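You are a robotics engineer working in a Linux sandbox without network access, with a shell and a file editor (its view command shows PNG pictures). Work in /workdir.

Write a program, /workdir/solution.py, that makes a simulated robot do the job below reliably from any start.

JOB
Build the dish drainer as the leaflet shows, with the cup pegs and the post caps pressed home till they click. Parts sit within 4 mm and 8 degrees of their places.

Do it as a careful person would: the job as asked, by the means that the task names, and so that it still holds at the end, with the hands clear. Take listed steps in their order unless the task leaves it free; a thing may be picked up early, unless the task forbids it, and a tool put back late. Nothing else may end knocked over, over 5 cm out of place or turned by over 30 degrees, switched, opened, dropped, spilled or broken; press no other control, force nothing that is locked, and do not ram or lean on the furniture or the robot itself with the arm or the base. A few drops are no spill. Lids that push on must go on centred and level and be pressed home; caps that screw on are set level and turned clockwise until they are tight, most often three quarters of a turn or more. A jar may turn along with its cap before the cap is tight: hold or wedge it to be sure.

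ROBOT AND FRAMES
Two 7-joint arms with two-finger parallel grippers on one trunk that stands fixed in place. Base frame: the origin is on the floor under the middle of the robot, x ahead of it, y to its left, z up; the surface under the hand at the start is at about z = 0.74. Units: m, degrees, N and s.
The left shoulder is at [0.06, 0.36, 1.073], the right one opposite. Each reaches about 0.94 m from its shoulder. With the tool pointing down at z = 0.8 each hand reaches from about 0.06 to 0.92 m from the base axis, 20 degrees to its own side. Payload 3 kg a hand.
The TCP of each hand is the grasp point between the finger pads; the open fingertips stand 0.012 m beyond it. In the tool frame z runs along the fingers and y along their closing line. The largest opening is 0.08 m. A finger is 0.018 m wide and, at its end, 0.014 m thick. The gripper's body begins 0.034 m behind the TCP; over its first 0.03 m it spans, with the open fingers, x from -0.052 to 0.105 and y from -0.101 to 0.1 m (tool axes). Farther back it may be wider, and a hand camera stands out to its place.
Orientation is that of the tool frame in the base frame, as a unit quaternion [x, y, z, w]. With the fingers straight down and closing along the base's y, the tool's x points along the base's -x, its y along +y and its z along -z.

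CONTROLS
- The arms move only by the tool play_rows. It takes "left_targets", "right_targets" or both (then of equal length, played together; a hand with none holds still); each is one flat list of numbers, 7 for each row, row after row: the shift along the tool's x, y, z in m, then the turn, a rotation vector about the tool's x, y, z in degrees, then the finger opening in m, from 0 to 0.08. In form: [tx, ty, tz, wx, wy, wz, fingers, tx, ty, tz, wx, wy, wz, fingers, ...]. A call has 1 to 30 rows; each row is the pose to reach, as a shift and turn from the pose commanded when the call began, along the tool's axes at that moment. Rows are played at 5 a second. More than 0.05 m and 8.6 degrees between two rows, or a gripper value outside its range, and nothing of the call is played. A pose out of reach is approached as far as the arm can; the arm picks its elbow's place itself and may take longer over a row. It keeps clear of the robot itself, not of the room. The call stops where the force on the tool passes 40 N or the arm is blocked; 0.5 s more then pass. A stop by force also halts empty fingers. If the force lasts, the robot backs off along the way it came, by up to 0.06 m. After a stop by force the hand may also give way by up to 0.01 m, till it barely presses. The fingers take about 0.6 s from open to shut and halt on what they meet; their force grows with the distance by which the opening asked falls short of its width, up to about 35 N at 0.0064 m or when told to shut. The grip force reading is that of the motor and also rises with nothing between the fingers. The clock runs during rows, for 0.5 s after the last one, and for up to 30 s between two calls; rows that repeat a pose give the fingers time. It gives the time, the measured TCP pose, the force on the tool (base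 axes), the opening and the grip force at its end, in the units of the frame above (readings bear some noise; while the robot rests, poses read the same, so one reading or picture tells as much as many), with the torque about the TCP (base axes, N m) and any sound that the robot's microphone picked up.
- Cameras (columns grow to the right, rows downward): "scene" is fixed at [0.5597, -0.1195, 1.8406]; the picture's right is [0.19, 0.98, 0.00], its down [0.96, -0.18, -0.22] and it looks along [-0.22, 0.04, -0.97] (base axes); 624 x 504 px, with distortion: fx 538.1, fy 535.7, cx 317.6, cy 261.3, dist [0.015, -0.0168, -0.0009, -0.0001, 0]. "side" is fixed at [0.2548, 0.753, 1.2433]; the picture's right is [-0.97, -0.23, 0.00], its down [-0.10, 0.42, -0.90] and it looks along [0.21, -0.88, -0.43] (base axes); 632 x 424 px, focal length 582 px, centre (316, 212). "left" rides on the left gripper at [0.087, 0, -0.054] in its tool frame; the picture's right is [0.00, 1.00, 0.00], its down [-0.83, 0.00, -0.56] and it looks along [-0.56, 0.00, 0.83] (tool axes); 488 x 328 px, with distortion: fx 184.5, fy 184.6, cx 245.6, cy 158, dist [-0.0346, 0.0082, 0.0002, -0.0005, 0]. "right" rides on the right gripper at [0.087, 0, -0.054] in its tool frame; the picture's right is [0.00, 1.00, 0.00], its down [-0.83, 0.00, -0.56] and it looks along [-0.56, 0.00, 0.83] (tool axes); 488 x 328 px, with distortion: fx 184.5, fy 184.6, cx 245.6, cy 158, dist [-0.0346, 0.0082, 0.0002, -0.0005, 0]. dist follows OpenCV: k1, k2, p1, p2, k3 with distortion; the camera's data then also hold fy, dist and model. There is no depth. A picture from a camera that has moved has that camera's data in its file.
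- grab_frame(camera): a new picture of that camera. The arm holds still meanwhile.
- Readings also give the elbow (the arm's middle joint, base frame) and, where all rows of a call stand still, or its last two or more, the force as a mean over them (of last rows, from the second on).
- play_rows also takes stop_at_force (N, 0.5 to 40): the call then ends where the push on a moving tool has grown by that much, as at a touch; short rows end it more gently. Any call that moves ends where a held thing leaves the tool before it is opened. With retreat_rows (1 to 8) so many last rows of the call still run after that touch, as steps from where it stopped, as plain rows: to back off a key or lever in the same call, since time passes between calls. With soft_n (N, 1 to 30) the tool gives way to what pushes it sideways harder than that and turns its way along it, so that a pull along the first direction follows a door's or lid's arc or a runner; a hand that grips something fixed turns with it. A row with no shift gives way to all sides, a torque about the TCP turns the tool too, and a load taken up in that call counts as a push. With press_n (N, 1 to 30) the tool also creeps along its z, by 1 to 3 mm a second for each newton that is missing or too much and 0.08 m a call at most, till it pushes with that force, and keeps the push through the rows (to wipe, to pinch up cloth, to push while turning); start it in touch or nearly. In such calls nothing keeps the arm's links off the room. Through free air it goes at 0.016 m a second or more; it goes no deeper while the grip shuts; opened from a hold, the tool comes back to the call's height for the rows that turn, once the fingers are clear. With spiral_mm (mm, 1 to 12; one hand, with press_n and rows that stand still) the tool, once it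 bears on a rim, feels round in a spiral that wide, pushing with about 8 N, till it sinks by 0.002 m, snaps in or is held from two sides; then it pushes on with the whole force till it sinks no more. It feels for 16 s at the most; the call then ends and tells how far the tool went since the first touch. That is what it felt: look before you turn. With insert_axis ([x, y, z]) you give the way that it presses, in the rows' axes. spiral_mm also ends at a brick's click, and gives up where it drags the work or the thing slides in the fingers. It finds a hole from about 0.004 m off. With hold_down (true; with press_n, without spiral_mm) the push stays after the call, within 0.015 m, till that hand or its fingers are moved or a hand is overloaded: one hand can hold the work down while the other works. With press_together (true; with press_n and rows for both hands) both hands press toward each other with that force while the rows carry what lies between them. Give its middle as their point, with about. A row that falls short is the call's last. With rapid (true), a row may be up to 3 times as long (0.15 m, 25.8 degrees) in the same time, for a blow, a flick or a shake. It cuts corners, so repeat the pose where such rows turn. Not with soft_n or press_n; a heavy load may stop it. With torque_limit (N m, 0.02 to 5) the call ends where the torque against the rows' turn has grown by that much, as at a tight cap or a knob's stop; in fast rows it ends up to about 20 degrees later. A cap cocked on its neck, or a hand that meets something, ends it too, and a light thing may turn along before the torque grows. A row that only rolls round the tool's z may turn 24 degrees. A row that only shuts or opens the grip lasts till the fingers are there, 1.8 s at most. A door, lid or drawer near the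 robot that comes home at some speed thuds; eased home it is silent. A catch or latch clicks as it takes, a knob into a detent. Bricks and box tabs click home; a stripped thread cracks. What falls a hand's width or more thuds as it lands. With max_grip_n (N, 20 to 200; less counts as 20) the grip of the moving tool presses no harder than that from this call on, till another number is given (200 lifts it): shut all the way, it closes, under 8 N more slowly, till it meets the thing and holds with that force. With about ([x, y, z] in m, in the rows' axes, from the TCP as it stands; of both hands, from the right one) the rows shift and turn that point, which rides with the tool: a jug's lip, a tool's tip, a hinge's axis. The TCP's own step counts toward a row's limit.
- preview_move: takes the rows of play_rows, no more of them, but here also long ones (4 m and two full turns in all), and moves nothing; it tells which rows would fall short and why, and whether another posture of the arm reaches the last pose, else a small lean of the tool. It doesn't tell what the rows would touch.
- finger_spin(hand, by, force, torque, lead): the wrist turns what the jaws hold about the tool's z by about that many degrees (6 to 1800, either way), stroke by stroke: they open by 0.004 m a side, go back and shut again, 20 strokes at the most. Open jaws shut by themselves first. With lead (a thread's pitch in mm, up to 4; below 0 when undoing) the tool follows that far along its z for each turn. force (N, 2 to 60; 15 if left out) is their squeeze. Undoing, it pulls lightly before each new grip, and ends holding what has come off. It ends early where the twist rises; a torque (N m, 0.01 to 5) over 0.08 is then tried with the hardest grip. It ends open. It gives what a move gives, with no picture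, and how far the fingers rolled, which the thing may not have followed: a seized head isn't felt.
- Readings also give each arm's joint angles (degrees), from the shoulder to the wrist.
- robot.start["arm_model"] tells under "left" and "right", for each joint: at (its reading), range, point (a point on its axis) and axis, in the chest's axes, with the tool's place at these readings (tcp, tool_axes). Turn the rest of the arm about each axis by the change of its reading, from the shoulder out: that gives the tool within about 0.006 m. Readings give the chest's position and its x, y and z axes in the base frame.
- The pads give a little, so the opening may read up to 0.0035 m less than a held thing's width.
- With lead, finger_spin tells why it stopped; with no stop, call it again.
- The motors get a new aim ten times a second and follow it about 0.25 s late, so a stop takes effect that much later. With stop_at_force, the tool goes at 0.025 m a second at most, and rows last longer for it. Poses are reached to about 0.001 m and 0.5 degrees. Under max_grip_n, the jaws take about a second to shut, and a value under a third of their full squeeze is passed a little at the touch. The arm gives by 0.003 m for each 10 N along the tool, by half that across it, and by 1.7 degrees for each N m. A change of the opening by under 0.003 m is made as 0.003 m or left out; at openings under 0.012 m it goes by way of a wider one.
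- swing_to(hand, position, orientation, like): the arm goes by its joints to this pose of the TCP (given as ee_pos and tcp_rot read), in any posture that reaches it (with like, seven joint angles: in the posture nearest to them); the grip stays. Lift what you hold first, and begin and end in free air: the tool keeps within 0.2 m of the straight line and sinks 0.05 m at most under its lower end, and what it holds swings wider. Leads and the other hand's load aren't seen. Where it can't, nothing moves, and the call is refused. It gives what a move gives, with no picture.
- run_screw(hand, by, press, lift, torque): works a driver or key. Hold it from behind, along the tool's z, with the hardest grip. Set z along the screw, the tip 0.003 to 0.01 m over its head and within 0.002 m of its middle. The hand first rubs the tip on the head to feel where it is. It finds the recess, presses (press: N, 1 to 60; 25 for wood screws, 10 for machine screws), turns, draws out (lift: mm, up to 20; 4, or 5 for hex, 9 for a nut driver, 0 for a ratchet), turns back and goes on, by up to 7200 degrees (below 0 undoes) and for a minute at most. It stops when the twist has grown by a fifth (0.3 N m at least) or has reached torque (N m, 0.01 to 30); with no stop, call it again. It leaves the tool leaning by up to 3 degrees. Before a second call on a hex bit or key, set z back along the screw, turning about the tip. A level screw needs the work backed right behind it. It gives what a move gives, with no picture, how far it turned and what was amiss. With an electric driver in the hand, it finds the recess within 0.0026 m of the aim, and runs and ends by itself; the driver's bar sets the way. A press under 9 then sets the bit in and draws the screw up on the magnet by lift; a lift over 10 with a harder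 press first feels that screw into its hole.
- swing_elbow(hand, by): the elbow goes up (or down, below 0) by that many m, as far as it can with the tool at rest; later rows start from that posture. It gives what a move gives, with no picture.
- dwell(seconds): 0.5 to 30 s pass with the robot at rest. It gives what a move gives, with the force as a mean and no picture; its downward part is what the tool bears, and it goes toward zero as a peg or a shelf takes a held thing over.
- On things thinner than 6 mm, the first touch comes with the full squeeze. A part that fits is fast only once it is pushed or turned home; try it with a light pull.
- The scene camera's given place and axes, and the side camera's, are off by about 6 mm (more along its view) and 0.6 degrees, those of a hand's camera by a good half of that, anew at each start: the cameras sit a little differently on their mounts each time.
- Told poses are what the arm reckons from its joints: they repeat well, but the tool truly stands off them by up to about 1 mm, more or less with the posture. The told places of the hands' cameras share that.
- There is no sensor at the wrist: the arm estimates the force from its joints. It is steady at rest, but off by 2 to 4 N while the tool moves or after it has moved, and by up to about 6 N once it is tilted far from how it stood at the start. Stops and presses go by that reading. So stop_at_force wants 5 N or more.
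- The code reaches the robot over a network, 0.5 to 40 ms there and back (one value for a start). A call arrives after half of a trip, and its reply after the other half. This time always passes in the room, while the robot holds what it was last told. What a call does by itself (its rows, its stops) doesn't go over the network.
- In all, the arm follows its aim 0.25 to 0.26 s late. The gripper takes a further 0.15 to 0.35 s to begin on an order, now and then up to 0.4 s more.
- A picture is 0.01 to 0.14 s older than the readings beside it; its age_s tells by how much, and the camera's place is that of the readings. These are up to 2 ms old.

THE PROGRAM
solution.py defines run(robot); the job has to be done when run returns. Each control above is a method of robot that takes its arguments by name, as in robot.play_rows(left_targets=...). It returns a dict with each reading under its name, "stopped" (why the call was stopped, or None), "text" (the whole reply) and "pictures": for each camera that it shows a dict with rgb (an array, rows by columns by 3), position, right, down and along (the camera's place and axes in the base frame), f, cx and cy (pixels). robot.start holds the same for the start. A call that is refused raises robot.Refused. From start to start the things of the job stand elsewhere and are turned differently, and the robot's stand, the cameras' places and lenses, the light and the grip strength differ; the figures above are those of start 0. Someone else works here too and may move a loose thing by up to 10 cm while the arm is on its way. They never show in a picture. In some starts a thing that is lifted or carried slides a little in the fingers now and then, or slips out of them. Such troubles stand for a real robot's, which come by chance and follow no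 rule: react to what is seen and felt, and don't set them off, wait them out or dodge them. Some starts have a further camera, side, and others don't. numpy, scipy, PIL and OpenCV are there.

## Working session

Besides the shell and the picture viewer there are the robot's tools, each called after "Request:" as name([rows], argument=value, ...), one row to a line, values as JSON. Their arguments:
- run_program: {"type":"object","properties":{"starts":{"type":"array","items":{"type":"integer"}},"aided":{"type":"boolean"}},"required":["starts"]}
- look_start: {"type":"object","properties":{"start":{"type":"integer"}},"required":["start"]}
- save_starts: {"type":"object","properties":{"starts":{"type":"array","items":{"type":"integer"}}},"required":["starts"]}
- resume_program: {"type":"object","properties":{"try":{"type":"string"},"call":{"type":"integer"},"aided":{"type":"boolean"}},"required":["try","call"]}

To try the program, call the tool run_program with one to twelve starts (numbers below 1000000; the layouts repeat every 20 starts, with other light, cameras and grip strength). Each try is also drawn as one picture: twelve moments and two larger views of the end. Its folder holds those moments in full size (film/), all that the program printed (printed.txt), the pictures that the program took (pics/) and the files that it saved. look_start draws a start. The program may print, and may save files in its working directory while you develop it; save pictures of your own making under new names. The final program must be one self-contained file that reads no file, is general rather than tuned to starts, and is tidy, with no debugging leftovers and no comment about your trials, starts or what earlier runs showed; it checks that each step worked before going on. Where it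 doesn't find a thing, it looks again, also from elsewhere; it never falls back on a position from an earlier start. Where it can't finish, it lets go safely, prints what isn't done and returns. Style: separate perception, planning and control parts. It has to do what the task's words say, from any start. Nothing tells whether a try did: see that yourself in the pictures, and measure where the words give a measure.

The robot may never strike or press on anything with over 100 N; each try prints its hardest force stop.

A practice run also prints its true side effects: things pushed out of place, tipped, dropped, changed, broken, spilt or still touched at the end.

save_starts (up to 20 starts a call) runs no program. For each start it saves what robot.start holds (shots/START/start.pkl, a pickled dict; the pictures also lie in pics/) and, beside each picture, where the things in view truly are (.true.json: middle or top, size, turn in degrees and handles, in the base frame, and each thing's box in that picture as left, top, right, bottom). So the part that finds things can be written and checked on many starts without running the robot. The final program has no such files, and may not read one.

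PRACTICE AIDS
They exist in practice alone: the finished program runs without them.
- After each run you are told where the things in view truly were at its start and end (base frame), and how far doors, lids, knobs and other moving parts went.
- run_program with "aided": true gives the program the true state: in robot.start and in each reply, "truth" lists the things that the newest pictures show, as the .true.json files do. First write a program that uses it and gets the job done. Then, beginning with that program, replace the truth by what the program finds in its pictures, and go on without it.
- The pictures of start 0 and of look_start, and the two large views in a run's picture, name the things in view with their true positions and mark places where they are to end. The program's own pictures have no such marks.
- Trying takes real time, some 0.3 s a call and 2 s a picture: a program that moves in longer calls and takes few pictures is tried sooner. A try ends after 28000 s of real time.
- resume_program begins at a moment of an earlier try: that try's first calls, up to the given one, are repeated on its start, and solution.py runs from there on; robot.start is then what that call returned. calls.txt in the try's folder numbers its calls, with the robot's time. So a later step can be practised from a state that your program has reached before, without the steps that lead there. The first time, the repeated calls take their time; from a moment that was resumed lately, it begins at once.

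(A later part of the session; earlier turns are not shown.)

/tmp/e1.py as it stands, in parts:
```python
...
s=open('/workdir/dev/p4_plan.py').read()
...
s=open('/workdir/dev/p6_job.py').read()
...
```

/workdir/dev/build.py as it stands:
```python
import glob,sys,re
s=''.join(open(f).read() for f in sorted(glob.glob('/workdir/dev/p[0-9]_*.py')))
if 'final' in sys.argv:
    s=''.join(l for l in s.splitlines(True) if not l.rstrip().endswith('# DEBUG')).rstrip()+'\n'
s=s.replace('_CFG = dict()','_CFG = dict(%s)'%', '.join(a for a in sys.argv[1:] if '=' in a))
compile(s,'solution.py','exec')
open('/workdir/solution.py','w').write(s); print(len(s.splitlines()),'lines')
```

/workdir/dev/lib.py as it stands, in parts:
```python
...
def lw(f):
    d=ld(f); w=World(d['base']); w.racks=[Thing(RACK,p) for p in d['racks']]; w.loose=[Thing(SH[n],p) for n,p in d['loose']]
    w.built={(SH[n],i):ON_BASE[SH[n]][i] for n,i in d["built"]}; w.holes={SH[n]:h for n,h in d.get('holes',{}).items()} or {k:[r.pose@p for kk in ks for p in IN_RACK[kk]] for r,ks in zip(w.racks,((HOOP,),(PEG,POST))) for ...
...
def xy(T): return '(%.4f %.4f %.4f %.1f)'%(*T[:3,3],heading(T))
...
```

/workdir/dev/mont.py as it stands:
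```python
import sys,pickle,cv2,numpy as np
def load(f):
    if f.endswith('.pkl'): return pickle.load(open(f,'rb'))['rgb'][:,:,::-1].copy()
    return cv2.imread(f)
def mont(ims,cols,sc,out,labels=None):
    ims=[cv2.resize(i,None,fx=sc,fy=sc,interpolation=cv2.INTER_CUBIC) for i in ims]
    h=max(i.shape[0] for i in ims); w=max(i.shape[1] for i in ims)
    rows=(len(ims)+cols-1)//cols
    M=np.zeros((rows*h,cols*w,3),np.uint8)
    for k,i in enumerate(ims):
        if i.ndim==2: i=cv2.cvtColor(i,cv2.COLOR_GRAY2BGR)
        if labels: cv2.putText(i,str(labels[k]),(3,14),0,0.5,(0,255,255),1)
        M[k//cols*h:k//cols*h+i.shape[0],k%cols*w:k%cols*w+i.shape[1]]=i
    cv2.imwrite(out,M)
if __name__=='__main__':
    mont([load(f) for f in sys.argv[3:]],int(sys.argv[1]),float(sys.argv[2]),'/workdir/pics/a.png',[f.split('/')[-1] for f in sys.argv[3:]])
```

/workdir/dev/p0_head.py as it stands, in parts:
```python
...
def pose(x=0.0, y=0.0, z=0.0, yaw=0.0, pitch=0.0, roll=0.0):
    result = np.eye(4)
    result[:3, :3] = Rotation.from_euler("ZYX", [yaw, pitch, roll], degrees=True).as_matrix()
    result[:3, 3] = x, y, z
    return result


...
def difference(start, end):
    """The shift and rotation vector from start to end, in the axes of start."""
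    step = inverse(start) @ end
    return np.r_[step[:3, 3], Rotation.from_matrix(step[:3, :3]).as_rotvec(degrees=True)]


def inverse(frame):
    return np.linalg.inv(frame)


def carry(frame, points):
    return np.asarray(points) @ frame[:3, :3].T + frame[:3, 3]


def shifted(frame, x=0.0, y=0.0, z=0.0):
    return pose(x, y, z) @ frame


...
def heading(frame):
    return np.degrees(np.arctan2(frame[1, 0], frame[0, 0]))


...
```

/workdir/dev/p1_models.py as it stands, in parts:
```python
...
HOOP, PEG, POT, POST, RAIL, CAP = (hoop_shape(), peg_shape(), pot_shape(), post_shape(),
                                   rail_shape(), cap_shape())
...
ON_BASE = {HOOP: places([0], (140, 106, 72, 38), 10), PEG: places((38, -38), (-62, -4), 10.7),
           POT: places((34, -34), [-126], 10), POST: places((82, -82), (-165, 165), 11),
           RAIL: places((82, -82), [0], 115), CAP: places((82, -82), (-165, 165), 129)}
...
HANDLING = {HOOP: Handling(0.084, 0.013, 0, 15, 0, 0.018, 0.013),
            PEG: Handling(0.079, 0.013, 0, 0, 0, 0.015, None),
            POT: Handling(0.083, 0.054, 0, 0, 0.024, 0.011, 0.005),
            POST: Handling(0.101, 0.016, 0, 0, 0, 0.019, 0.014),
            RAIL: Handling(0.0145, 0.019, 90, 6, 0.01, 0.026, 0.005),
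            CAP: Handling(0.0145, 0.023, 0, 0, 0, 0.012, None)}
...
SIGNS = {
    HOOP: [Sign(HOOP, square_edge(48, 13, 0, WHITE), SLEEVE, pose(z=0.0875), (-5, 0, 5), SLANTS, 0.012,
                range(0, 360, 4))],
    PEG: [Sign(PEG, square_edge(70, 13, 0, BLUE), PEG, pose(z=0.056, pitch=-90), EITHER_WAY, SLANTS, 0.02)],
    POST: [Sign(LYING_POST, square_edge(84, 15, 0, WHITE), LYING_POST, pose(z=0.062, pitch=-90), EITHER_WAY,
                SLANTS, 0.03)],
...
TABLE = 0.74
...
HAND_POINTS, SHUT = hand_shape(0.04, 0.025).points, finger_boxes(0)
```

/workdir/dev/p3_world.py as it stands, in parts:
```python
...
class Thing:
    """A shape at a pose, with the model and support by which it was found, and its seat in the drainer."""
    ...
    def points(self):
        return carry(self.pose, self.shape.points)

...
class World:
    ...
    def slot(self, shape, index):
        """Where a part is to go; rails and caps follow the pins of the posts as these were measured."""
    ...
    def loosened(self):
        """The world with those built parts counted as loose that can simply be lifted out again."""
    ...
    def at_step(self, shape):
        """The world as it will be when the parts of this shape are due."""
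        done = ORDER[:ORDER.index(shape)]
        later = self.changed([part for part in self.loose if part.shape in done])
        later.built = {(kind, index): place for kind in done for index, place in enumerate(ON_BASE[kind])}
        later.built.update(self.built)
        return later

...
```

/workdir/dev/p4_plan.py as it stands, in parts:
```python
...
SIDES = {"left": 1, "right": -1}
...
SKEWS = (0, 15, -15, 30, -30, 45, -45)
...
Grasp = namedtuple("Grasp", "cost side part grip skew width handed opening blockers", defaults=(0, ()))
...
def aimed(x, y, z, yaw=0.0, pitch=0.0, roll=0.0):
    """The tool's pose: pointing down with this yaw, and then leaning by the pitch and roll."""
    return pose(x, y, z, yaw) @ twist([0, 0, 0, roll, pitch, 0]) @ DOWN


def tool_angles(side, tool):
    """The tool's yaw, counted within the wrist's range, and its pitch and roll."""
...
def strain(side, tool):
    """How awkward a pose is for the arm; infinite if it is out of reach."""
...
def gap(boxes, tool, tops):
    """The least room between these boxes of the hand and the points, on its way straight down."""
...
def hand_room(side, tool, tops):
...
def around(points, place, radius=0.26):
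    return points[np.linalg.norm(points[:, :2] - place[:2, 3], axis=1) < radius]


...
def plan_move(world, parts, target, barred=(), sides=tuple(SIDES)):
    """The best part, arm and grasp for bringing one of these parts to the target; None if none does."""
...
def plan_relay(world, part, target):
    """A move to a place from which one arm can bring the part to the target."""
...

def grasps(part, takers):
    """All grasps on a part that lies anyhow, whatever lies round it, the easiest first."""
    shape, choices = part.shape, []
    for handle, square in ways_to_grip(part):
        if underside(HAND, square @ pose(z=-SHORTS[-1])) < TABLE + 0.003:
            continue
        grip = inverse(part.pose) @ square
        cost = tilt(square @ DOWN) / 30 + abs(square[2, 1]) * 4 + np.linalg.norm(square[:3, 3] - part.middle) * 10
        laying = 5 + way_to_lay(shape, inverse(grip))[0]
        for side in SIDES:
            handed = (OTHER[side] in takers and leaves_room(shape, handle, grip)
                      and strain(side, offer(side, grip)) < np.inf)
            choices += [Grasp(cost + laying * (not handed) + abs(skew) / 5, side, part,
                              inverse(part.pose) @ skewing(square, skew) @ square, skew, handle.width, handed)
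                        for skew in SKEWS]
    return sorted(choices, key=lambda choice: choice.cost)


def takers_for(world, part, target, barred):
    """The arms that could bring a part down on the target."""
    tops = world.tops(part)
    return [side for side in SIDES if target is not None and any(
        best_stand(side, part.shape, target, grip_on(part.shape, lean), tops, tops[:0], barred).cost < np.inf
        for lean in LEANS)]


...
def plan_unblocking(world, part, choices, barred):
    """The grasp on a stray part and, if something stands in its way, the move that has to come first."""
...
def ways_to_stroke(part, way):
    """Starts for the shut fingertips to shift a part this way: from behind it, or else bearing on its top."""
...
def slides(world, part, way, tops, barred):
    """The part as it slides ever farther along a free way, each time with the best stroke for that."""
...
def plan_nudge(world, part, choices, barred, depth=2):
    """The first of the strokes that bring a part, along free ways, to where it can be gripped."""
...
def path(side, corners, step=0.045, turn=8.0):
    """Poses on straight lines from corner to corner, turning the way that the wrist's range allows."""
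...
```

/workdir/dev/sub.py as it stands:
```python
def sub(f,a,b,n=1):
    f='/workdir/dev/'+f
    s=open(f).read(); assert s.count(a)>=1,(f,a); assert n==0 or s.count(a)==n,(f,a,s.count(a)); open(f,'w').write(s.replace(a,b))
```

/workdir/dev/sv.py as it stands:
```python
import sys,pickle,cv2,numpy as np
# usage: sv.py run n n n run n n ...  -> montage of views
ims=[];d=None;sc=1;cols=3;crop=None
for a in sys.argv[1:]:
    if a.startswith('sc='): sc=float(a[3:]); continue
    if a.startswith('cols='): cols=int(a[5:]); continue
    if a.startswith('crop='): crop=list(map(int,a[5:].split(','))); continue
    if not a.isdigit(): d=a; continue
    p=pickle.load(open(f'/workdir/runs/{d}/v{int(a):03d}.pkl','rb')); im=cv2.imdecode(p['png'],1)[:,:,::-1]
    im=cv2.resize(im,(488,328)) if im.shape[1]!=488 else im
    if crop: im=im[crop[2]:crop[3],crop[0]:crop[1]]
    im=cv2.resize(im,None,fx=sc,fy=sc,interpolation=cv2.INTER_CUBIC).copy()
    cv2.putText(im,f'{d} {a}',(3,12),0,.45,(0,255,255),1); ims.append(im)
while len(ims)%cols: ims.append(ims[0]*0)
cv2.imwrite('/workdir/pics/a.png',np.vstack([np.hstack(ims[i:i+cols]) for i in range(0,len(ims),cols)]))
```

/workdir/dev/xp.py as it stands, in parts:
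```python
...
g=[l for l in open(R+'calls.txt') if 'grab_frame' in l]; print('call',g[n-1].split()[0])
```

View /workdir/pics/a.png

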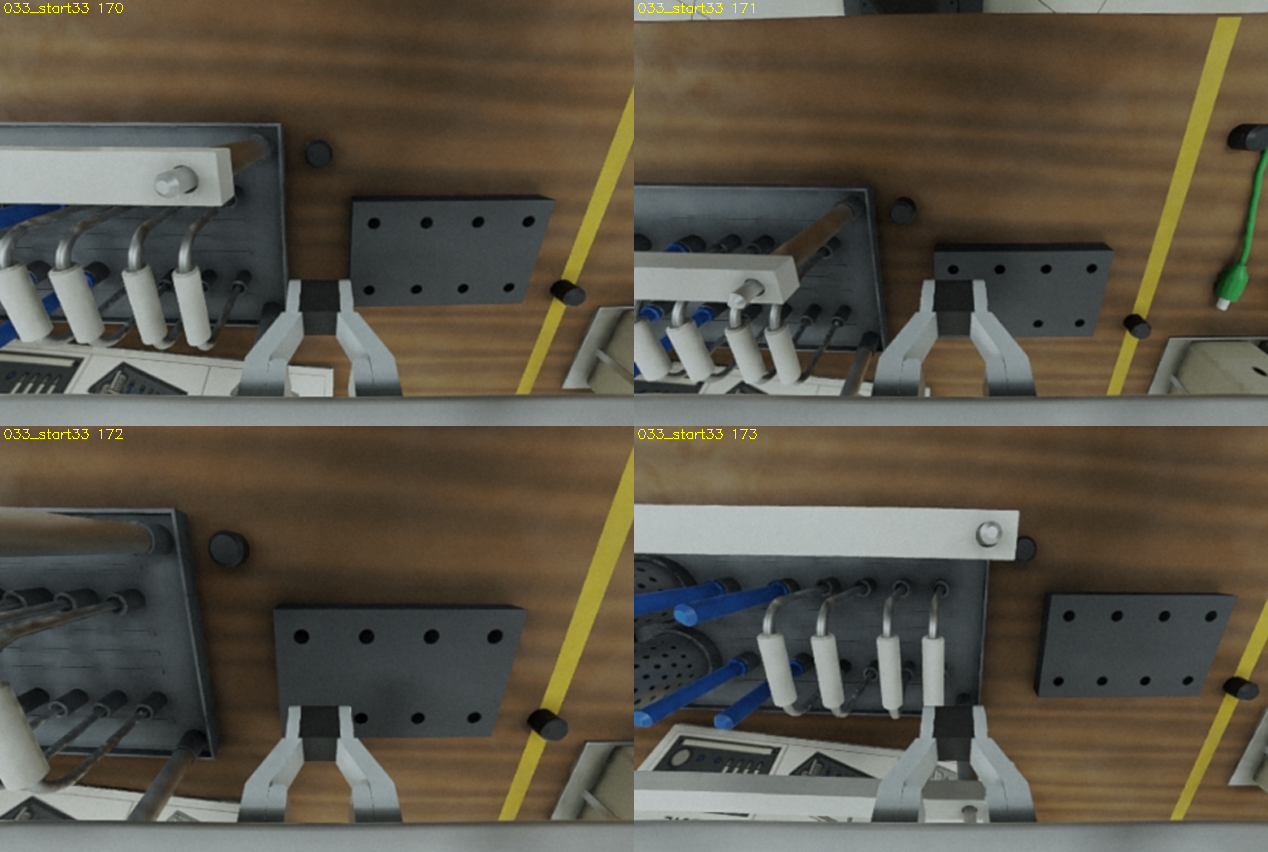

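```bash
cd /workdir/dev; cat t36.py; cat t28.py; cat > t39.py <<'EOF'
from lib import *
w=lw('/workdir/runs/033_start33/d188.pkl'); p=w.loose[0]; print([(q.shape.name,xy(q.pose)) for q in w.loose], difference(w.base,p.pose))
tops=around(np.r_[w.tops(p),w.clutter],p.pose,.45)
spine=heading(p.pose@SIGNS[CAP][0].spine)
for turn in range(0,360,45):
    way=pose(yaw=spine+turn)[:3,0]
    S=list(ways_to_stroke(p,way))
    R=sorted([(min(hand_room(s.side,s.start,tops),.02),gap(SHUT,s.start,tops),s.on_top,tuple(np.round(tool_angles(s.side,s.start))),strain(s.side,s.start)) for s in S],reverse=True)[:3]
    print(np.round(way,2),len(list(slides(w,p,way,tops,()))),[(round(r[0]*1e3,1),round(r[1]*1e3,1),r[2],[int(x) for x in r[3]],round(r[4],1)) for r in R])
EOF
python3 t39.py
```

```text
from lib import *
d=sys.argv[1]; n=int(sys.argv[2])
w=lw(sorted(f for f in glob.glob(f'/workdir/runs/{d}/d[0-9]*.pkl') if int(f[-7:-4])<=n)[-1])
name,ps=pickle.load(open(f'/tmp/{d}.pkl','rb')); p=Thing(SH[name],ps); w.loose.append(p)
if d=='029_start12': w.built={k:v for k,v in w.built.items() if k[0] is HOOP}; w.built[PEG,1]=ON_BASE[PEG][1]
if d=='029_start18': w.built[POST,2]=ON_BASE[POST][2]; del w.built[POST,1]
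ch=grasps(p,SIDES)
l=w.loosened(); bare=l.changed([q for q in l.loose if q.seat])
for ww in (w,bare):
    t=time.time(); g=plan_unblocking(ww,p,ch,[]); print(g[0] and g[0].cost,round(time.time()-t,1))
    t=time.time(); s=plan_nudge(ww,p,ch,[]); print(s and (round(s.cost,1),s.side,xy(s.start),tool_angles(s.side,s.start),s.shift,s.on_top),round(time.time()-t,1))
# sample resting poses of dropped rods/caps; which means give a grasp?
from lib import *
import lib
from scipy.spatial import ConvexHull
def rest(w,sh,c,th,rng):
    tops=around(w.tops(),pose(*c,0))
    if sh is CAP:
        P=pose(*c,0,th,0,[0,90,180][rng.integers(3)])@pose(z=-.009); p=Thing(sh,P)
        d=np.linalg.norm(tops[:,:2]-c,axis=1)<.013; zs=tops[d,2]
        z=max(zs.max(initial=TABLE),TABLE)
        if z>TABLE+.019 or (len(zs) and np.ptp(zs)>.003): return None
        return Thing(sh,shifted(P,z=z-p.points[:,2].min()))
    r={PEG:.0065,POST:.0079,POT:.027}[sh]; L=sh.height; u=np.array([np.cos(np.radians(th)),np.sin(np.radians(th))])
    s=(tops[:,:2]-c)@u; t=(tops[:,:2]-c)@[-u[1],u[0]]; m=(abs(s)<L/2)&(abs(t)<r)
    h=tops[m,2]+np.sqrt(r*r-t[m]**2)
    if len(h) and tops[m,2].max()>TABLE+.035: return None
    S=np.r_[s[m],-L/2,L/2]; H=np.r_[h,TABLE+r,TABLE+r]
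    sl=min(np.linspace(-.5,.5,101),key=lambda k:(H-k*S).max()); z=(H-sl*S).max()
    return Thing(sh,pose(*c,z,th,90-np.degrees(np.arctan(sl)))@pose(z=-L/2))
def cases(sh,N,seed):
    rng=np.random.default_rng(seed); fs=sorted(glob.glob('/workdir/runs/02[5-9]*/world.pkl'))
    while N:
        f=fs[rng.integers(len(fs))]; w=lw(f).at_step(sh); k=rng.integers(len(ON_BASE[sh]))
        w.built=dict(w.built)
        for i in range(k): w.built[sh,i]=ON_BASE[sh][i]
        ps=w.parts(sh)
        if len(ps)<=k: continue
        src=ps[k]; w.loose=[p for p in w.loose if p not in ps[:k+1]]
        if sh is CAP: w.loose=[p for p in w.loose if p.shape is CAP]
        tgt=w.slot(sh,k)
        if rng.random()<.4: c=tgt[:2,3]; where='slot'
        else:
            tr=track(plan_route(w,'right' if sh is POT else 'left',src.pose,tgt)); c=tr[rng.integers(len(tr))]; where='way'
        for _ in range(30):
            q=c+rng.normal(0,.035,2)
            if not w.on_table(np.r_[q,0][None])[0] or cKDTree(w.clutter[:,:2]).query(q)[0]<.02: continue
            p=rest(w,sh,q,rng.uniform(0,360),rng)
            if p: w.loose.append(p); N-=1; yield f.split('/')[-2],k,where,w,p,tgt; break
if __name__=='__main__':
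    sh=SH[sys.argv[1]]; n=0
    for name,k,where,w,p,tgt in cases(sh,int(sys.argv[2]),1):
        t=time.time(); ch=grasps(p,takers_for(w,p,tgt,())); g,mv=plan_unblocking(w,p,ch,()); st=None
        if g is not None: n+=1; continue
        st=plan_nudge(w,p,ch,())
        if st is None: g,mv=plan_unblocking(w.loosened(),p,ch,())
        if st is None and g is None:
            l=w.loosened(); st=plan_nudge(l.changed([q for q in l.loose if q.seat]),p,ch,()); where+=' BARE' if st else ''
        l=difference(w.base,pose(*p.middle))[:2]*1e3; ax=(inverse(w.base)@p.pose)[:3,2]
        print(name[4:],k,where,'at %4.0f %4.0f dir %3.0f'%(*l,np.degrees(np.arctan2(ax[1],ax[0]))%180),('nudge',np.round(st.shift[:2],3),st.on_top) if st else 'NONE' if g is None else 'cost %.1f skew %d handed %d %s'%(g.cost,g.skew,g.handed,[b.shape.name.split()[1]+('*' if b.seat else '') for b in g.blockers]),'%.0fs'%(time.time()-t),flush=True)
    print('plain',n)
[('post cap', '(0.4072 0.0838 0.7400 120.0)')] [ -0.0749   0.2116  -0.0004  -0.0006  -0.0002 121.0185]
[-0.5   0.87  0.  ] 0 [(np.float64(-9.1), np.float64(11.5), True, [210, -40, 0], np.float64(2.1)), (np.float64(-9.1), np.float64(11.5), True, [210, -40, 0], np.float64(2.1)), (np.float64(-9.1), np.float64(11.5), True, [-150, -40, 0], np.float64(1.5))]
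[-0.97  0.26  0.  ] 0 [(np.float64(-6.6), np.float64(1.6), False, [120, 40, 0], np.float64(1.2)), (np.float64(-6.6), np.float64(1.6), False, [120, 40, 0], np.float64(1.2)), (np.float64(-6.6), np.float64(1.6), False, [-240, 40, 0], inf)]
[-0.87 -0.5   0.  ] 0 [(np.float64(3.8), np.float64(3.2), False, [120, 40, 0], np.float64(1.1)), (np.float64(3.8), np.float64(3.2), False, [120, 40, 0], np.float64(1.1)), (np.float64(3.8), np.float64(3.2), False, [-240, 40, 0], inf)]
[-0.26 -0.97  0.  ] 0 [(np.float64(11.5), np.float64(7.1), False, [-60, -20, 0], inf), (np.float64(11.5), np.float64(7.1), False, [-60, -20, 0], inf), (np.float64(11.5), np.float64(7.1), False, [-60, -20, 0], np.float64(0.5))]
[ 0.5  -0.87  0.  ] 0 [(np.float64(12.0), np.float64(25.7), False, [-60, -20, 0], inf), (np.float64(12.0), np.float64(25.7), False, [-60, -20, 0], inf), (np.float64(12.0), np.float64(25.7), False, [-60, -20, 0], np.float64(0.5))]
[ 0.97 -0.26  0.  ] 0 [(np.float64(7.0), np.float64(16.1), False, [165, 40, 0], np.float64(1.6)), (np.float64(7.0), np.float64(16.1), False, [165, 40, 0], np.float64(1.6)), (np.float64(7.0), np.float64(16.1), False, [-195, 40, 0], np.float64(2.2))]
[0.87 0.5  0.  ] 0 [(np.float64(-9.1), np.float64(12.0), True, [-60, -40, 0], inf), (np.float64(-9.1), np.float64(12.0), True, [-60, -40, 0], inf), (np.float64(-9.1), np.float64(12.0), True, [-60, -40, 0], np.float64(0.5))]
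[0.26 0.97 0.  ] 0 [(np.float64(-9.1), np.float64(9.3), True, [-15, -40, 0], np.float64(0.4)), (np.float64(-9.1), np.float64(9.3), True, [-15, -40, 0], np.float64(0.4)), (np.float64(-9.1), np.float64(9.3), True, [-15, -40, 0], np.float64(0.0))]
```

```bash
cd /workdir/dev; cat xp.py; cat explib.py | head -40; cat > t40.py <<'EOF'
# caps beside the built drainer: what gets them?
from lib import *
def cases(N,seed,kinds):
    rng=np.random.default_rng(seed); fs=sorted(glob.glob('/workdir/runs/033*/world.pkl'))
    while N:
        f=fs[rng.integers(len(fs))]; w=lw(f).at_step(CAP); w.built=dict(w.built); w.loose=[]
        for i in range(3): w.built[CAP,i]=ON_BASE[CAP][i]
        q=rng.uniform((-.16,-.24),(.16,.24)); d=np.linalg.norm(np.maximum(np.abs(q)-(.1,.182),0)); kind=kinds[rng.integers(len(kinds))]; th=rng.uniform(0,360)
        if not .014<d<.05 or (q[0]>.1 and rng.random()<.7) or (q[1]<-.1 and rng.random()<.6): continue
        c=carry(w.base,[*q,0]); p=Thing(CAP,pose(*c,th,0,kind)@pose(z=-.009)); p.pose=shifted(p.pose,z=TABLE-p.points[:,2].min())
        if cKDTree(np.r_[w.tops(),w.clutter][:,:2]).query(c[:2])[0]<.014: continue
        w.loose.append(p); N-=1; yield f.split('/')[-2],w,p,q,d,kind
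if __name__=='__main__':
    n=0
    for name,w,p,q,d,kind in cases(int(sys.argv[1]),1,[int(a) for a in sys.argv[2:]]):
        t=time.time(); tgt=w.slot(CAP,3); how=None
        if kind==0 and (plan_move(w,[p],tgt) or plan_relay(w,p,tgt)): how='plain'
        if not how:
            ch=grasps(p,takers_for(w,p,tgt,())); g,mv=plan_unblocking(w,p,ch,())
            if g: how='grasp %.1f %s sk%d'%(g.cost,np.round(tool_angles(g.side,p.pose@g.grip)),g.skew)
        if not how and (st:=plan_nudge(w,p,ch,())): how='nudge %s %s %s'%(np.round(st.shift[:2]*100,1),st.on_top,np.round(tool_angles(st.side,st.start)))
        if not how and plan_unblocking(w.loosened(),p,ch,())[0]: how='loosened'
        n+=how is None
        print(name[4:],kind,'at %4.0f %4.0f d%2.0f'%(*q*1e3,d*1e3),how,'%.0fs'%(time.time()-t),flush=True)
    print('none',n)
EOF
timeout 550 python3 t40.py 36 0 > o1.txt & timeout 550 python3 t40.py 30 90 180 > o2.txt; wait; sort -k6 o1.txt; sort -k6 o2.txt
```

```text
# usage: xp.py RUN_startN viewno script.py [k=v] -> solution.py that restores the world at that view and runs the script's xp(job)
import sys,glob,pickle,base64,zlib,subprocess
d,n,script=sys.argv[1],int(sys.argv[2]),sys.argv[3]
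subprocess.run(['python3','/workdir/dev/build.py',*sys.argv[4:]])
R=f'/workdir/runs/{d}/'
ld=lambda f:pickle.load(open(f,'rb'))
wf=sorted(f for f in glob.glob(R+'d[0-9]*.pkl') if int(f[-7:-4])<=n)
w=ld(wf[-1] if wf else R+'world.pkl')
mounts={'left':ld(R+'v008.pkl')['mount'],'right':ld(R+'v015.pkl')['mount']}
first=[]
for i in range(2,16):
    p=ld(R+f'v{i:03d}.pkl'); p['mount']=mounts[p['side']]; p.pop('truth'); first.append(p)
blob=base64.b64encode(zlib.compress(pickle.dumps((w,mounts,first)))).decode()
open('/workdir/solution.py','a').write(f'''
import base64,zlib
def restore(robot):
    d,mounts,first=pickle.loads(zlib.decompress(base64.b64decode("{blob}")))
    SH={{s.name:s for s in ORDER}}
    w=World(d['base']); w.racks=[Thing(RACK,p) for p in d['racks']]; w.loose=[Thing(SH[n],p) for n,p in d['loose']]
    w.built={{(SH[n],i):ON_BASE[SH[n]][i] for n,i in d["built"]}}; w.holes={{SH[n]:h for n,h in d['holes'].items()}}
    w.table,w.bench,w.clutter,w.leaflet=d['table'],d['bench'],d['clutter'],d['leaflet']
    w.first_views=[View(dict(p,rgb=cv2.imdecode(p['png'],1)),p['mount'],p['w']) for p in first]
    job=Job(robot); job.world=w; _N[0]=300
    for side,arm in job.arms.items(): arm.mount=mounts[side]
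    dump('world',w)
    return job
'''+open(script).read()+'''
def run(robot): xp(restore(robot))
''')
g=[l for l in open(R+'calls.txt') if 'grab_frame' in l]; print('call',g[n-1].split()[0])
import numpy as np, cv2, pickle, time
from scipy.spatial.transform import Rotation as Rot
DOWN = Rot.from_quat([0,1,0,0]).as_matrix()
def down(yaw=0., pitch=0.):
    return Rot.from_euler('z',yaw,degrees=True).as_matrix() @ Rot.from_euler('y',pitch,degrees=True).as_matrix() @ DOWN
class Arm:
    def __init__(s, robot, side):
        s.r=robot; s.side=side; s.take(robot.start); s.open=0.08; s.cp=s.p.copy(); s.cR=s.R.copy()
    def take(s,r):
        s.last=r; s.p=np.array(r[s.side+'_ee_pos']); s.R=Rot.from_quat(r[s.side+'_tcp_rot']).as_matrix()
        s.f=np.array(r[s.side+'_contact_force']); s.w=r[s.side+'_gripper_width']; s.q=r[s.side+'_joint angles']
    def go(s,p=None,R=None,open=None,step=0.045,hold=0,**kw):
        p=s.cp if p is None else np.array(p,float); R=s.cR if R is None else R
        if open is not None: s.open=open
        while True:
            d=s.cR.T@(p-s.cp); w=Rot.from_matrix(s.cR.T@R).as_rotvec(degrees=True)
            n=max(1,int(np.ceil(max(np.linalg.norm(d)/step,np.linalg.norm(w)/8))))
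            m=min(n,30-hold)
            rows=[]
            for k in list(range(1,m+1))+[m]*hold: rows+=[*(d*k/n),*(w*k/n),s.open]
            r=s.r.play_rows(**{s.side+'_targets':[float(x) for x in rows]},**kw)
            s.take(r)
            if r['stopped']:
                s.cp=s.p.copy(); s.cR=s.R.copy(); return r
            s.cp=s.cp+s.cR@d*m/n; s.cR=s.cR@Rot.from_rotvec(w*m/n,degrees=True).as_matrix()
            if m==n: return r
    def snap(s,name,cam=None):
        r=s.r.grab_frame(camera=cam or s.side)
        pic=dict(r['pictures'][cam or s.side]); pic['tcp']=s.p; pic['R']=s.R; pic['w']=s.w
        pickle.dump(pic,open(name+'.pkl','wb')); return pic
none 25
start37 0 at  -71  198 d16 None 5s
start36 0 at -116  120 d16 None 7s
start33 0 at -117  -47 d17 None 7s
start40 0 at -117  140 d17 None 7s
start43 0 at -117   -8 d17 None 7s
start40 0 at -118    3 d18 None 5s
start40 0 at  -99 -201 d19 None 7s
start37 0 at  120  -39 d20 None 4s
start33 0 at  122 -140 d22 None 5s
start41 0 at  -16  204 d22 None 6s
start32 0 at  123  -88 d23 None 5s
start32 0 at  -78 -205 d23 None 6s
start32 0 at -106 -204 d23 None 7s
start41 0 at  124    1 d24 None 8s
start36 0 at    1  207 d25 nudge [-3.8  0.4] True [84. 40.  0.] 7s
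start38 0 at -126   64 d26 None 7s
start41 0 at  102  208 d26 None 7s
start43 0 at  104  209 d27 None 7s
start35 0 at  130  174 d30 None 8s
start34 0 at -131  160 d31 None 5s
start43 0 at -131   63 d31 None 9s
start43 0 at -131 -139 d31 None 9s
start36 0 at  -32  215 d33 plain 1s
start41 0 at -134   72 d34 plain 2s
start33 0 at -137   58 d37 plain 2s
start42 0 at  138  140 d38 None 8s
start34 0 at -140  156 d40 plain 2s
start35 0 at -141   67 d41 plain 2s
start38 0 at -143  157 d43 plain 1s
start36 0 at -144   87 d44 plain 2s
start39 0 at  145   -7 d45 None 8s
start42 0 at -146  154 d46 plain 2s
start32 0 at -121  224 d47 plain 1s
start40 0 at -148 -176 d48 None 7s
start42 0 at  148 -113 d48 None 7s
start37 0 at -150  148 d50 plain 1s
none 23
start34 180 at -116  -36 d16 None 3s
start40 90 at -116  120 d16 None 3s
start41 90 at -118  -54 d18 None 2s
start41 180 at -118  104 d18 None 5s
start37 180 at   36  200 d18 None 6s
start37 180 at  -26 -201 d19 None 6s
start39 90 at -123   12 d23 None 3s
start43 180 at  123   77 d23 None 5s
start43 90 at -124  -16 d24 None 3s
start33 180 at   89  206 d24 None 4s
start38 90 at -125  -26 d25 None 3s
start34 90 at -127   11 d27 None 2s
start40 180 at  -13 -210 d28 None 4s
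start37 90 at -129    6 d29 None 2s
start41 90 at -129  116 d29 None 2s
start39 90 at  104 -210 d29 None 3s
start40 90 at  131  122 d31 None 2s
start36 90 at -131 -139 d31 None 4s
start36 90 at   49  214 d32 nudge [-2.1  1. ] True [65. 40.  0.] 7s
start34 90 at  107 -215 d34 None 3s
start36 90 at -134  171 d34 None 8s
start36 180 at -144   87 d44 grasp 17.2 [ -6. -15.   0.] sk0 1s
start43 180 at  145  142 d45 None 5s
start41 90 at  146  -66 d46 None 5s
start39 180 at -146  157 d46 grasp 16.1 [ -7. -15.  -0.] sk0 0s
start43 90 at -146  177 d46 grasp 19.4 [  0. -15.   0.] sk-30 1s
start35 180 at  100  230 d48 grasp 17.1 [-93. -15.   0.] sk0 1s
start42 90 at  149  -47 d49 None 4s
start32 180 at -149  -34 d49 grasp 16.0 [ -7. -15.  -0.] sk0 0s
start36 90 at -149  130 d49 grasp 21.8 [-153.   45.    0.] sk-45 0s
```

```bash
cd /workdir; sed -n '/^015 ASIDE/,/^030/p;/^164/,/^203/p' runs/033_start41/log.txt | grep -v elbow | cut -c1-200; python3 dev/sv.py sc=0.9 cols=3 033_start41 25 165 166 187 188 189 190 191 192
```

```text
015 ASIDE side rail 0 left (0.3531 -0.2618 0.7400 0.2) (0.3481 -0.2018 0.7400 0.2) [0.8 t180 o33] [0.8 t180 o33]
017  high (0.3534 -0.2608 0.7408 -179.8)|0.99,278 [-0 -0]
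018  low (0.3533 -0.2645 0.7408 -179.8)|0.99,150 (0.3533 -0.2598 0.7422 -179.8)|0.99,426 [0 -0]
018  grip 0.0185 [-0.8 0.5 2.6]
019   route [0.35 -0.26 0.35 -0.2] [0.81 0.81]
019    ! left [] stopped in row 6 (left hand): the held thing left the tool (0.3478 -0.2018 0.8080 90.4) [-1.3 -0.1 0.5]
019 SLIP side rail (0.3478 -0.2018 0.8080 90.4)
019 TROUBLE a side rail has gone astray
019 HUNT side rail [0.35 -0.2 0.81]
024    stray side rail [0.38 -0.2 0.75] 7 0.94 872 True True
024    stray side rail [0.55 -0.24 0.8] 20 0.58 356 True True
024    raised right 0.059 [-0 -50 14 169 14 76 2] [-0.07 -0.1 -0.12 -199 -13.3 99.8]
029  base (0.4985 -0.2569 0.7402 -5.3)|0.86,6064
029    stray side rail [0.38 -0.2 0.75] 4 0.9 872 True True
029    stray side rail [0.56 -0.22 0.78] 60 0.58 346 True True
029    stray side rail [0.56 -0.25 0.78] 14 0.53 354 True False
029 FOUND side rail [0.38 -0.2 0.75] 0 None
029 INSTALL plate hoop 0 right 5.1 (0.5164 -0.6400 0.7440 -179.8) lean -30 [0.2 t180 o27] [1.2 t0 o27]
030  high (0.5166 -0.6399 0.7441 0.2)|0.95,105 [-0.0192 0.0353]
164  check (0.5804 -0.2631 0.8548 -5.1)|1.00,231 [0.3 0.85 0.3 -0.07 -0.47 0.08]
164 NUDGE side rail right (0.3786 -0.2843 0.7660 179.3) [-0.68 -0 0] [-2.3 0.03 0] True
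164    ! right [] stopped in row 11 (right hand): F (0.3786 -0.2844 0.7657 179.3) [0.2 1 1.1]
164    push 0.761 (0.3786 -0.2844 0.7657 179.3) [0.2 1 1.1]
166 TROUBLE a side rail has gone astray
166 HUNT side rail [0.37 -0.2 0.75]
171    stray side rail [0.36 -0.2 0.75] 2 0.93 872 True True
171    raised right 0.179 [-27 -54 40 164 31 81 -15] [0.03 -0.1 -0.1 -82.9 -35.8 -7.8]
176    stray side rail [0.36 -0.2 0.75] 2 0.91 872 True True
176    stray side rail [0.41 -0.25 0.76] 11 0.57 655 True True
176 FOUND side rail [0.36 -0.2 0.75] 0 None
176 RESCUE side rail 1 left 29.1 False skew -45 [post cap] [-1.46 124 14.7] [-138 15 0] 0.0618700576850888
176 ASIDE post cap 0 right (0.3798 -0.0212 0.7400 0.0) (0.3798 -0.0012 0.7400 0.0) [3.9 t65 o37] [1.2 t55 o37]
176    raised right 0.061 [-5 -34 22 169 17 59 1] [-0.32 -0.1 0.02 -62 -24.3 15.7]
177  high (0.3743 -0.0281 0.7401 65.0)|0.43,69 [0 0]
177 TROUBLE a post cap has gone astray
177 HUNT post cap [0.38 -0.02 0.75]
182    stray post cap [0.41 -0.01 0.75] 2 0.91 404 True True
182    stray post cap [0.41 -0.01 0.75] 1 0.86 276 False True
187    stray post cap [0.41 -0.01 0.75] 1 0.9 404 True True
187    stray post cap [0.41 -0.01 0.75] 1 0.79 276 False True
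187 FOUND post cap [0.41 -0.01 0.75] 0 None
187 RESCUE side rail 1 left 19.2 False skew -45 [] [-1.46 124 14.7] [-138 15 -0] 0.0618700576850888
189  lying (0.3601 -0.2002 0.7424 -3.0)|0.99,343 [-0.33 1.05 2.38] None
190  lying (0.3601 -0.2000 0.7423 -3.0)|0.99,426 [-0.04 0.24 2.35] None
190    ! left [] stopped in row 1 (left hand): the force on the tool passed its limit at 40 N (the readings are from after the stop) (0.3660 -0.0766 0.7554 42.3) [0.4 2 0.2]
190  grip 0.0195 [0.4 2 0.2]
191 LAY side rail (0.3275 -0.1255 0.7687 85.2) [-94.8 -0 -0] 15
191   route [0.37 -0.08 0.33 -0.13] [0.87 0.88 0.88 0.88]
191    ! left [] stopped in row 13 (left hand): F (0.3267 -0.1251 0.7691 85.2) [-0.3 2 0.8]
191    push 0.7667 (0.3267 -0.1251 0.7691 85.2) [-0.3 2 0.8]
192 HUNT side rail [0.32 -0.25 0.79]
197    stray side rail [0.32 -0.26 0.75] 1 0.95 867 True True
197    stray side rail [0.41 -0.26 0.76] 1 0.52 786 True False
197    stray side rail [0.32 -0.26 0.77] 10 0.51 873 True False
202    stray side rail [0.32 -0.26 0.75] 6 0.8 872 True True
202    stray side rail [0.41 -0.24 0.76] 19 0.52 771 True False
202 FOUND side rail [0.32 -0.26 0.75] 0 None
202 INSTALL side rail 1 right 4.4 (0.3170 -0.2607 0.7400 -4.2) lean 20 [1.5 t0 o33] [0.9 t0 o33]
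204  base (0.4983 -0.2571 0.7393 -5.2)|0.81,568
206  high (0.3162 -0.2605 0.7399 -4.3)|1.00,356 [-0 -0]
207  low (0.3163 -0.2585 0.7399 -4.3)|1.00,86 (0.3162 -0.2605 0.7399 -4.3)|1.00,440 [-0 -0]
207  grip 0.0185 [0.7 0.5 -0.5]
208   route [0.32 -0.26 0.42 -0.25] [0.83 0.88 0.93]
209    hold 0.0185 [0.32 0 0.1 0.16 -0 0] 1.0
210    hold 0.0185 [0.34 0 0.1 0.14 -0 0] 1.0
210    ! right [] stopped in row 21 (right hand): F (0.4170 -0.2502 0.8722 -95.3) [0.7 1.7 0.6]
210    push 0.8597 (0.4170 -0.2502 0.8722 -95.3) [0.7 1.7 0.6]
210  seated 0.5 0 [0.46 -0.47]
211    hold 0.0185 [0.34 0 0.13 0.21 -0 0] 1.0
211  error [0.32 -0.44 0.7 0.21 -0.03 -0.1]
213  check (0.4173 -0.2496 0.8546 -5.2)|1.00,230 [0.35 0.1 0.3 -0.07 -0.42 -0.01]
213 INSTALL post cap 0 right 1.3 (0.3566 0.0674 0.7400 -0.0) lean 0 [0.0 t20 o37] [0.8 t75 o37]
214  high (0.3563 0.0672 0.7404 20.0)|1.00,69 [0 0]
215  low (0.3569 0.0676 0.7404 20.0)|0.77,69 (0.3566 0.0675 0.7402 20.0)|0.91,138 [0 0]
215  grip 0.0223 [0.4 0.4 -0.1]
216   route [0.36 0.07 0.33 -0.46 0.48 -0.51 0.57 -0.43] [0.83 0.88 0.88 0.88 0.87 0.87 0.87 0.87 0.92 0.92 0.92 0.87 0.88 0.88 0.88 0.88 0.92 0.94]
217  base (0.4975 -0.2574 0.7402 -5.3)|0.88,170
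218  base (0.4975 -0.2573 0.7400 -5.3)|0.82,339
218    ! right [heard: snap] stopped in row 18 (right hand): F (0.5655 -0.4299 0.8841 -110.4) [1.1 1.7 1.3]
218    push 0.8717 (0.5655 -0.4299 0.8841 -110.4) [1.1 1.7 1.3]
218  seated 0.4 1 [1.55 -0.65]
220  base (0.4972 -0.2575 0.7401 -5.2)|0.89,376
220  check (0.5639 -0.4289 0.8688 -5.1)|0.85,138 [-0.24 -0.24 -0.38 1.57 -0.3 0.1]
220 INSTALL post cap 1 right 1.4 (0.3785 0.1769 0.7400 0.0) lean 0 [0.0 t20 o37] [0.7 t75 o37]
221  high (0.3783 0.1765 0.7399 20.0)|0.86,69 [-0 -0]
222  low (0.3790 0.1771 0.7399 20.0)|0.78,69 (0.3786 0.1768 0.7404 20.0)|0.78,138 [-0 -0]
222  grip 0.0221 [1.2 0.8 -0.3]
223   route [0.38 0.18 0.59 -0.1] [0.8 0.81 0.81 0.83 0.88 0.88 0.92 0.93]
224  base (0.4989 -0.2574 0.7407 -5.5)|0.91,159
225  base (0.4989 -0.2574 0.7401 -5.3)|0.82,261
225    ! right [heard: snap] stopped in row 18 (right hand): F (0.5967 -0.0995 0.8840 -110.4) [0.4 -0.1 0.5]
225    push 0.8718 (0.5967 -0.0995 0.8840 -110.4) [0.4 -0.1 0.5]
225  seated 0.2 1 [0.48 0.07]
227  base (0.4991 -0.2576 0.7405 -5.2)|0.82,275
227  check (0.5961 -0.0990 0.8692 -5.3)|0.90,138 [0.09 0.81 -0.22 1.19 -0.25 -0.1]
227 INSTALL post cap 2 right 3.2 (0.4085 -0.0129 0.7400 -80.0) lean -10 [1.4 t20 o33] [0.8 t70 o37]
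227 SWING right (0.3780 -0.6794 1.0801 179.9) [-148 48 116 133 -43 78 -11]
228  high (0.4081 -0.0126 0.7399 -60.0)|0.92,101 [-0 0]
229  low (0.4081 -0.0124 0.7399 -60.0)|0.95,103 (0.4081 -0.0126 0.7398 -60.0)|0.94,204 [-0 0]
229  grip 0.0223 [0.7 0.2 0.3]
230   route [0.41 -0.01 0.37 -0.02 0.36 -0.14 0.35 -0.27 0.4 -0.41] [0.86 0.86 0.84 0.87 0.87 0.87 0.89 0.92 0.92 0.92 0.93 0.94]
231  base (0.4976 -0.2567 0.7394 -5.3)|0.88,259
232  base (0.4979 -0.2567 0.7399 -5.3)|0.86,494
232    ! right [heard: snap] stopped in row 17 (right hand): F (0.4015 -0.4141 0.8853 -115.6) [0.2 0.5 0.7]
232    push 0.873 (0.4015 -0.4141 0.8853 -115.6) [0.2 0.5 0.7]
232  seated 0.3 1 [0.42 -0.46]
234  base (0.4979 -0.2567 0.7398 -5.3)|0.82,513
234  check (0.4011 -0.4136 0.8689 -5.4)|0.72,141 [-0.07 -0.37 0.17 0.47 0.07 -0.02]
234 INSTALL post cap 3 right 4.9 (0.5617 0.1759 0.7400 0.0) lean 0 [4.3 t15 o37] [0.6 t75 o37]
235  high (0.5618 0.1747 0.7406 15.0)|0.91,69 [-0 0]
236  low (0.5615 0.1750 0.7406 15.0)|0.74,69 (0.5617 0.1750 0.7406 15.0)|0.83,138 [-0 0]
236  grip 0.0223 [0.4 0 1.2]
237   route [0.56 0.17 0.43 -0.08] [1.04 0.99 0.94 0.89 0.88 0.92 0.94]
238  base (0.4994 -0.2565 0.7395 -5.3)|0.83,131
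239  base (0.4993 -0.2567 0.7396 -5.3)|0.83,236
239    ! right [heard: snap] stopped in row 16 (right hand): F (0.4342 -0.0838 0.8845 -110.4) [1.7 0.3 1]
239    push 0.871 (0.4342 -0.0838 0.8845 -110.4) [1.7 0.3 1]
239  seated 1.5 1 [1.05 0.65]
241  base (0.4993 -0.2570 0.7394 -5.2)|0.83,301
241  check (0.4326 -0.0839 0.8686 -5.3)|0.70,138 [-0.32 1.25 0.21 0.1 -0.35 -0.09]
241 SWING right (0.3804 -0.6800 1.0782 -179.8) [-141 58 114 131 -50 85 -5]
```

View /workdir/pics/a.png

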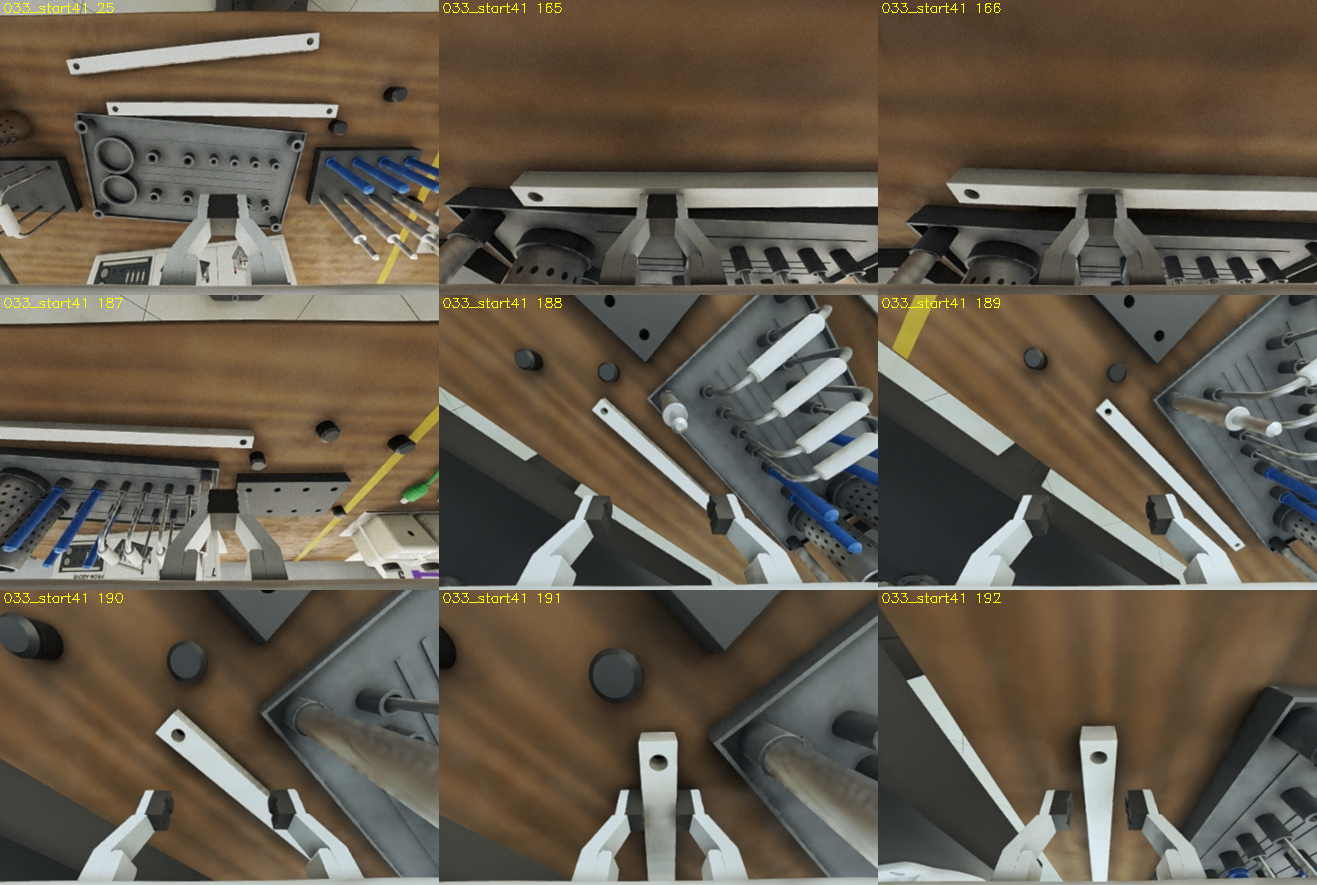

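```bash
cd /workdir/dev; python3 - <<'EOF'
from sub import sub
sub('p4_plan.py','''                        for skew in SKEWS]
    return sorted(choices, key=lambda choice: choice.cost)
''','''                        for skew in (SKEWS[:3] if shape is RAIL else SKEWS)]
    return sorted(choices + (tip_grasps(part) if shape is CAP else []), key=lambda choice: choice.cost)
''')
sub('p4_plan.py','''def grasps(part, takers):''','''def tip_grasps(cap):
    """Grasps on a cap, however it lies, by the pads' foremost corners: the hand keeps as far back as it can."""
    choices = []
    for side, yaw, lean in itertools.product(SIDES, range(0, 360, 5), (-25, -20, 45)):
        tool = aimed(*cap.middle + (0, 0, 0.002), yaw, lean) @ pose(x=-0.005 * np.sign(lean))
        choices.append(Grasp(25, side, cap, inverse(cap.pose) @ tool, 0, HANDLING[CAP].width, False))
    return choices


def grasps(part, takers):''')
EOF
python3 - <<'EOF'
import sys; sys.path.insert(0,'/workdir/dev')
from lib import *
t=aimed(0,0,0,0,-25); print(t[:3,:3], carry(t,[(0.106,0,-.034),(-.052,0,-.034)]))
EOF
timeout 550 python3 t40.py 36 0 > o1.txt & timeout 550 python3 t40.py 30 90 180 > o2.txt; wait; sort -k6 o1.txt; sort -k6 o2.txt
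```

```text
[[-0.9063  0.      0.4226]
 [ 0.      1.      0.    ]
 [-0.4226  0.     -0.9063]] [[-0.1104  0.     -0.014 ]
 [ 0.0328  0.      0.0528]]
none 18
start36 0 at -116  120 d16 None 6s
start37 0 at  -71  198 d16 None 7s
start33 0 at -117  -47 d17 None 7s
start40 0 at -117  140 d17 None 7s
start43 0 at -117   -8 d17 None 8s
start40 0 at -118    3 d18 None 8s
start40 0 at  -99 -201 d19 None 8s
start37 0 at  120  -39 d20 None 7s
start33 0 at  122 -140 d22 None 6s
start41 0 at  -16  204 d22 None 6s
start32 0 at  123  -88 d23 None 7s
start32 0 at  -78 -205 d23 grasp 30.7 [ 85. -25.   0.] sk0 3s
start32 0 at -106 -204 d23 grasp 30.9 [ 80. -25.  -0.] sk0 3s
start41 0 at  124    1 d24 None 8s
start36 0 at    1  207 d25 nudge [-3.8  0.4] True [84. 40.  0.] 9s
start41 0 at  102  208 d26 None 8s
start38 0 at -126   64 d26 grasp 28.5 [ -0. -20.  -0.] sk0 5s
start43 0 at  104  209 d27 grasp 29.4 [-110.  -20.    0.] sk0 4s
start35 0 at  130  174 d30 None 8s
start34 0 at -131  160 d31 grasp 27.8 [  0. -20.   0.] sk0 5s
start43 0 at -131   63 d31 grasp 27.9 [  0. -20.  -0.] sk0 4s
start43 0 at -131 -139 d31 grasp 28.0 [ -5. -20.   0.] sk0 4s
start36 0 at  -32  215 d33 plain 1s
start41 0 at -134   72 d34 plain 2s
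start33 0 at -137   58 d37 plain 2s
start42 0 at  138  140 d38 None 8s
start34 0 at -140  156 d40 plain 2s
start35 0 at -141   67 d41 plain 2s
start38 0 at -143  157 d43 plain 2s
start36 0 at -144   87 d44 plain 2s
start39 0 at  145   -7 d45 None 9s
start42 0 at -146  154 d46 plain 2s
start32 0 at -121  224 d47 plain 2s
start42 0 at  148 -113 d48 None 8s
start40 0 at -148 -176 d48 None 9s
start37 0 at -150  148 d50 plain 1s
none 16
start40 90 at -116  120 d16 None 3s
start34 180 at -116  -36 d16 None 5s
start41 90 at -118  -54 d18 None 4s
start41 180 at -118  104 d18 None 5s
start37 180 at   36  200 d18 None 8s
start37 180 at  -26 -201 d19 None 8s
start39 90 at -123   12 d23 None 4s
start43 180 at  123   77 d23 None 7s
start43 90 at -124  -16 d24 grasp 29.3 [  5. -25.   0.] sk0 1s
start33 180 at   89  206 d24 grasp 30.7 [-100.  -25.    0.] sk0 2s
start38 90 at -125  -26 d25 grasp 28.9 [  0. -20.  -0.] sk0 1s
start34 90 at -127   11 d27 None 4s
start40 180 at  -13 -210 d28 None 4s
start39 90 at  104 -210 d29 None 4s
start41 90 at -129  116 d29 grasp 27.7 [ -5. -20.   0.] sk0 1s
start37 90 at -129    6 d29 grasp 28.0 [ -5. -20.   0.] sk0 1s
start36 90 at -131 -139 d31 None 5s
start40 90 at  131  122 d31 None 5s
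start36 90 at   49  214 d32 nudge [-2.1  1. ] True [65. 40.  0.] 10s
start36 90 at -134  171 d34 grasp 27.2 [-10. -20.  -0.] sk0 2s
start34 90 at  107 -215 d34 grasp 29.7 [-10.  45.  -0.] sk0 1s
start36 180 at -144   87 d44 grasp 17.2 [ -6. -15.   0.] sk0 1s
start43 180 at  145  142 d45 None 7s
start41 90 at  146  -66 d46 None 5s
start39 180 at -146  157 d46 grasp 16.1 [ -7. -15.  -0.] sk0 1s
start43 90 at -146  177 d46 grasp 19.4 [  0. -15.   0.] sk-30 1s
start35 180 at  100  230 d48 grasp 17.1 [-93. -15.   0.] sk0 0s
start42 90 at  149  -47 d49 None 6s
start32 180 at -149  -34 d49 grasp 16.0 [ -7. -15.  -0.] sk0 1s
start36 90 at -149  130 d49 grasp 21.8 [-153.   45.    0.] sk-45 1s
```

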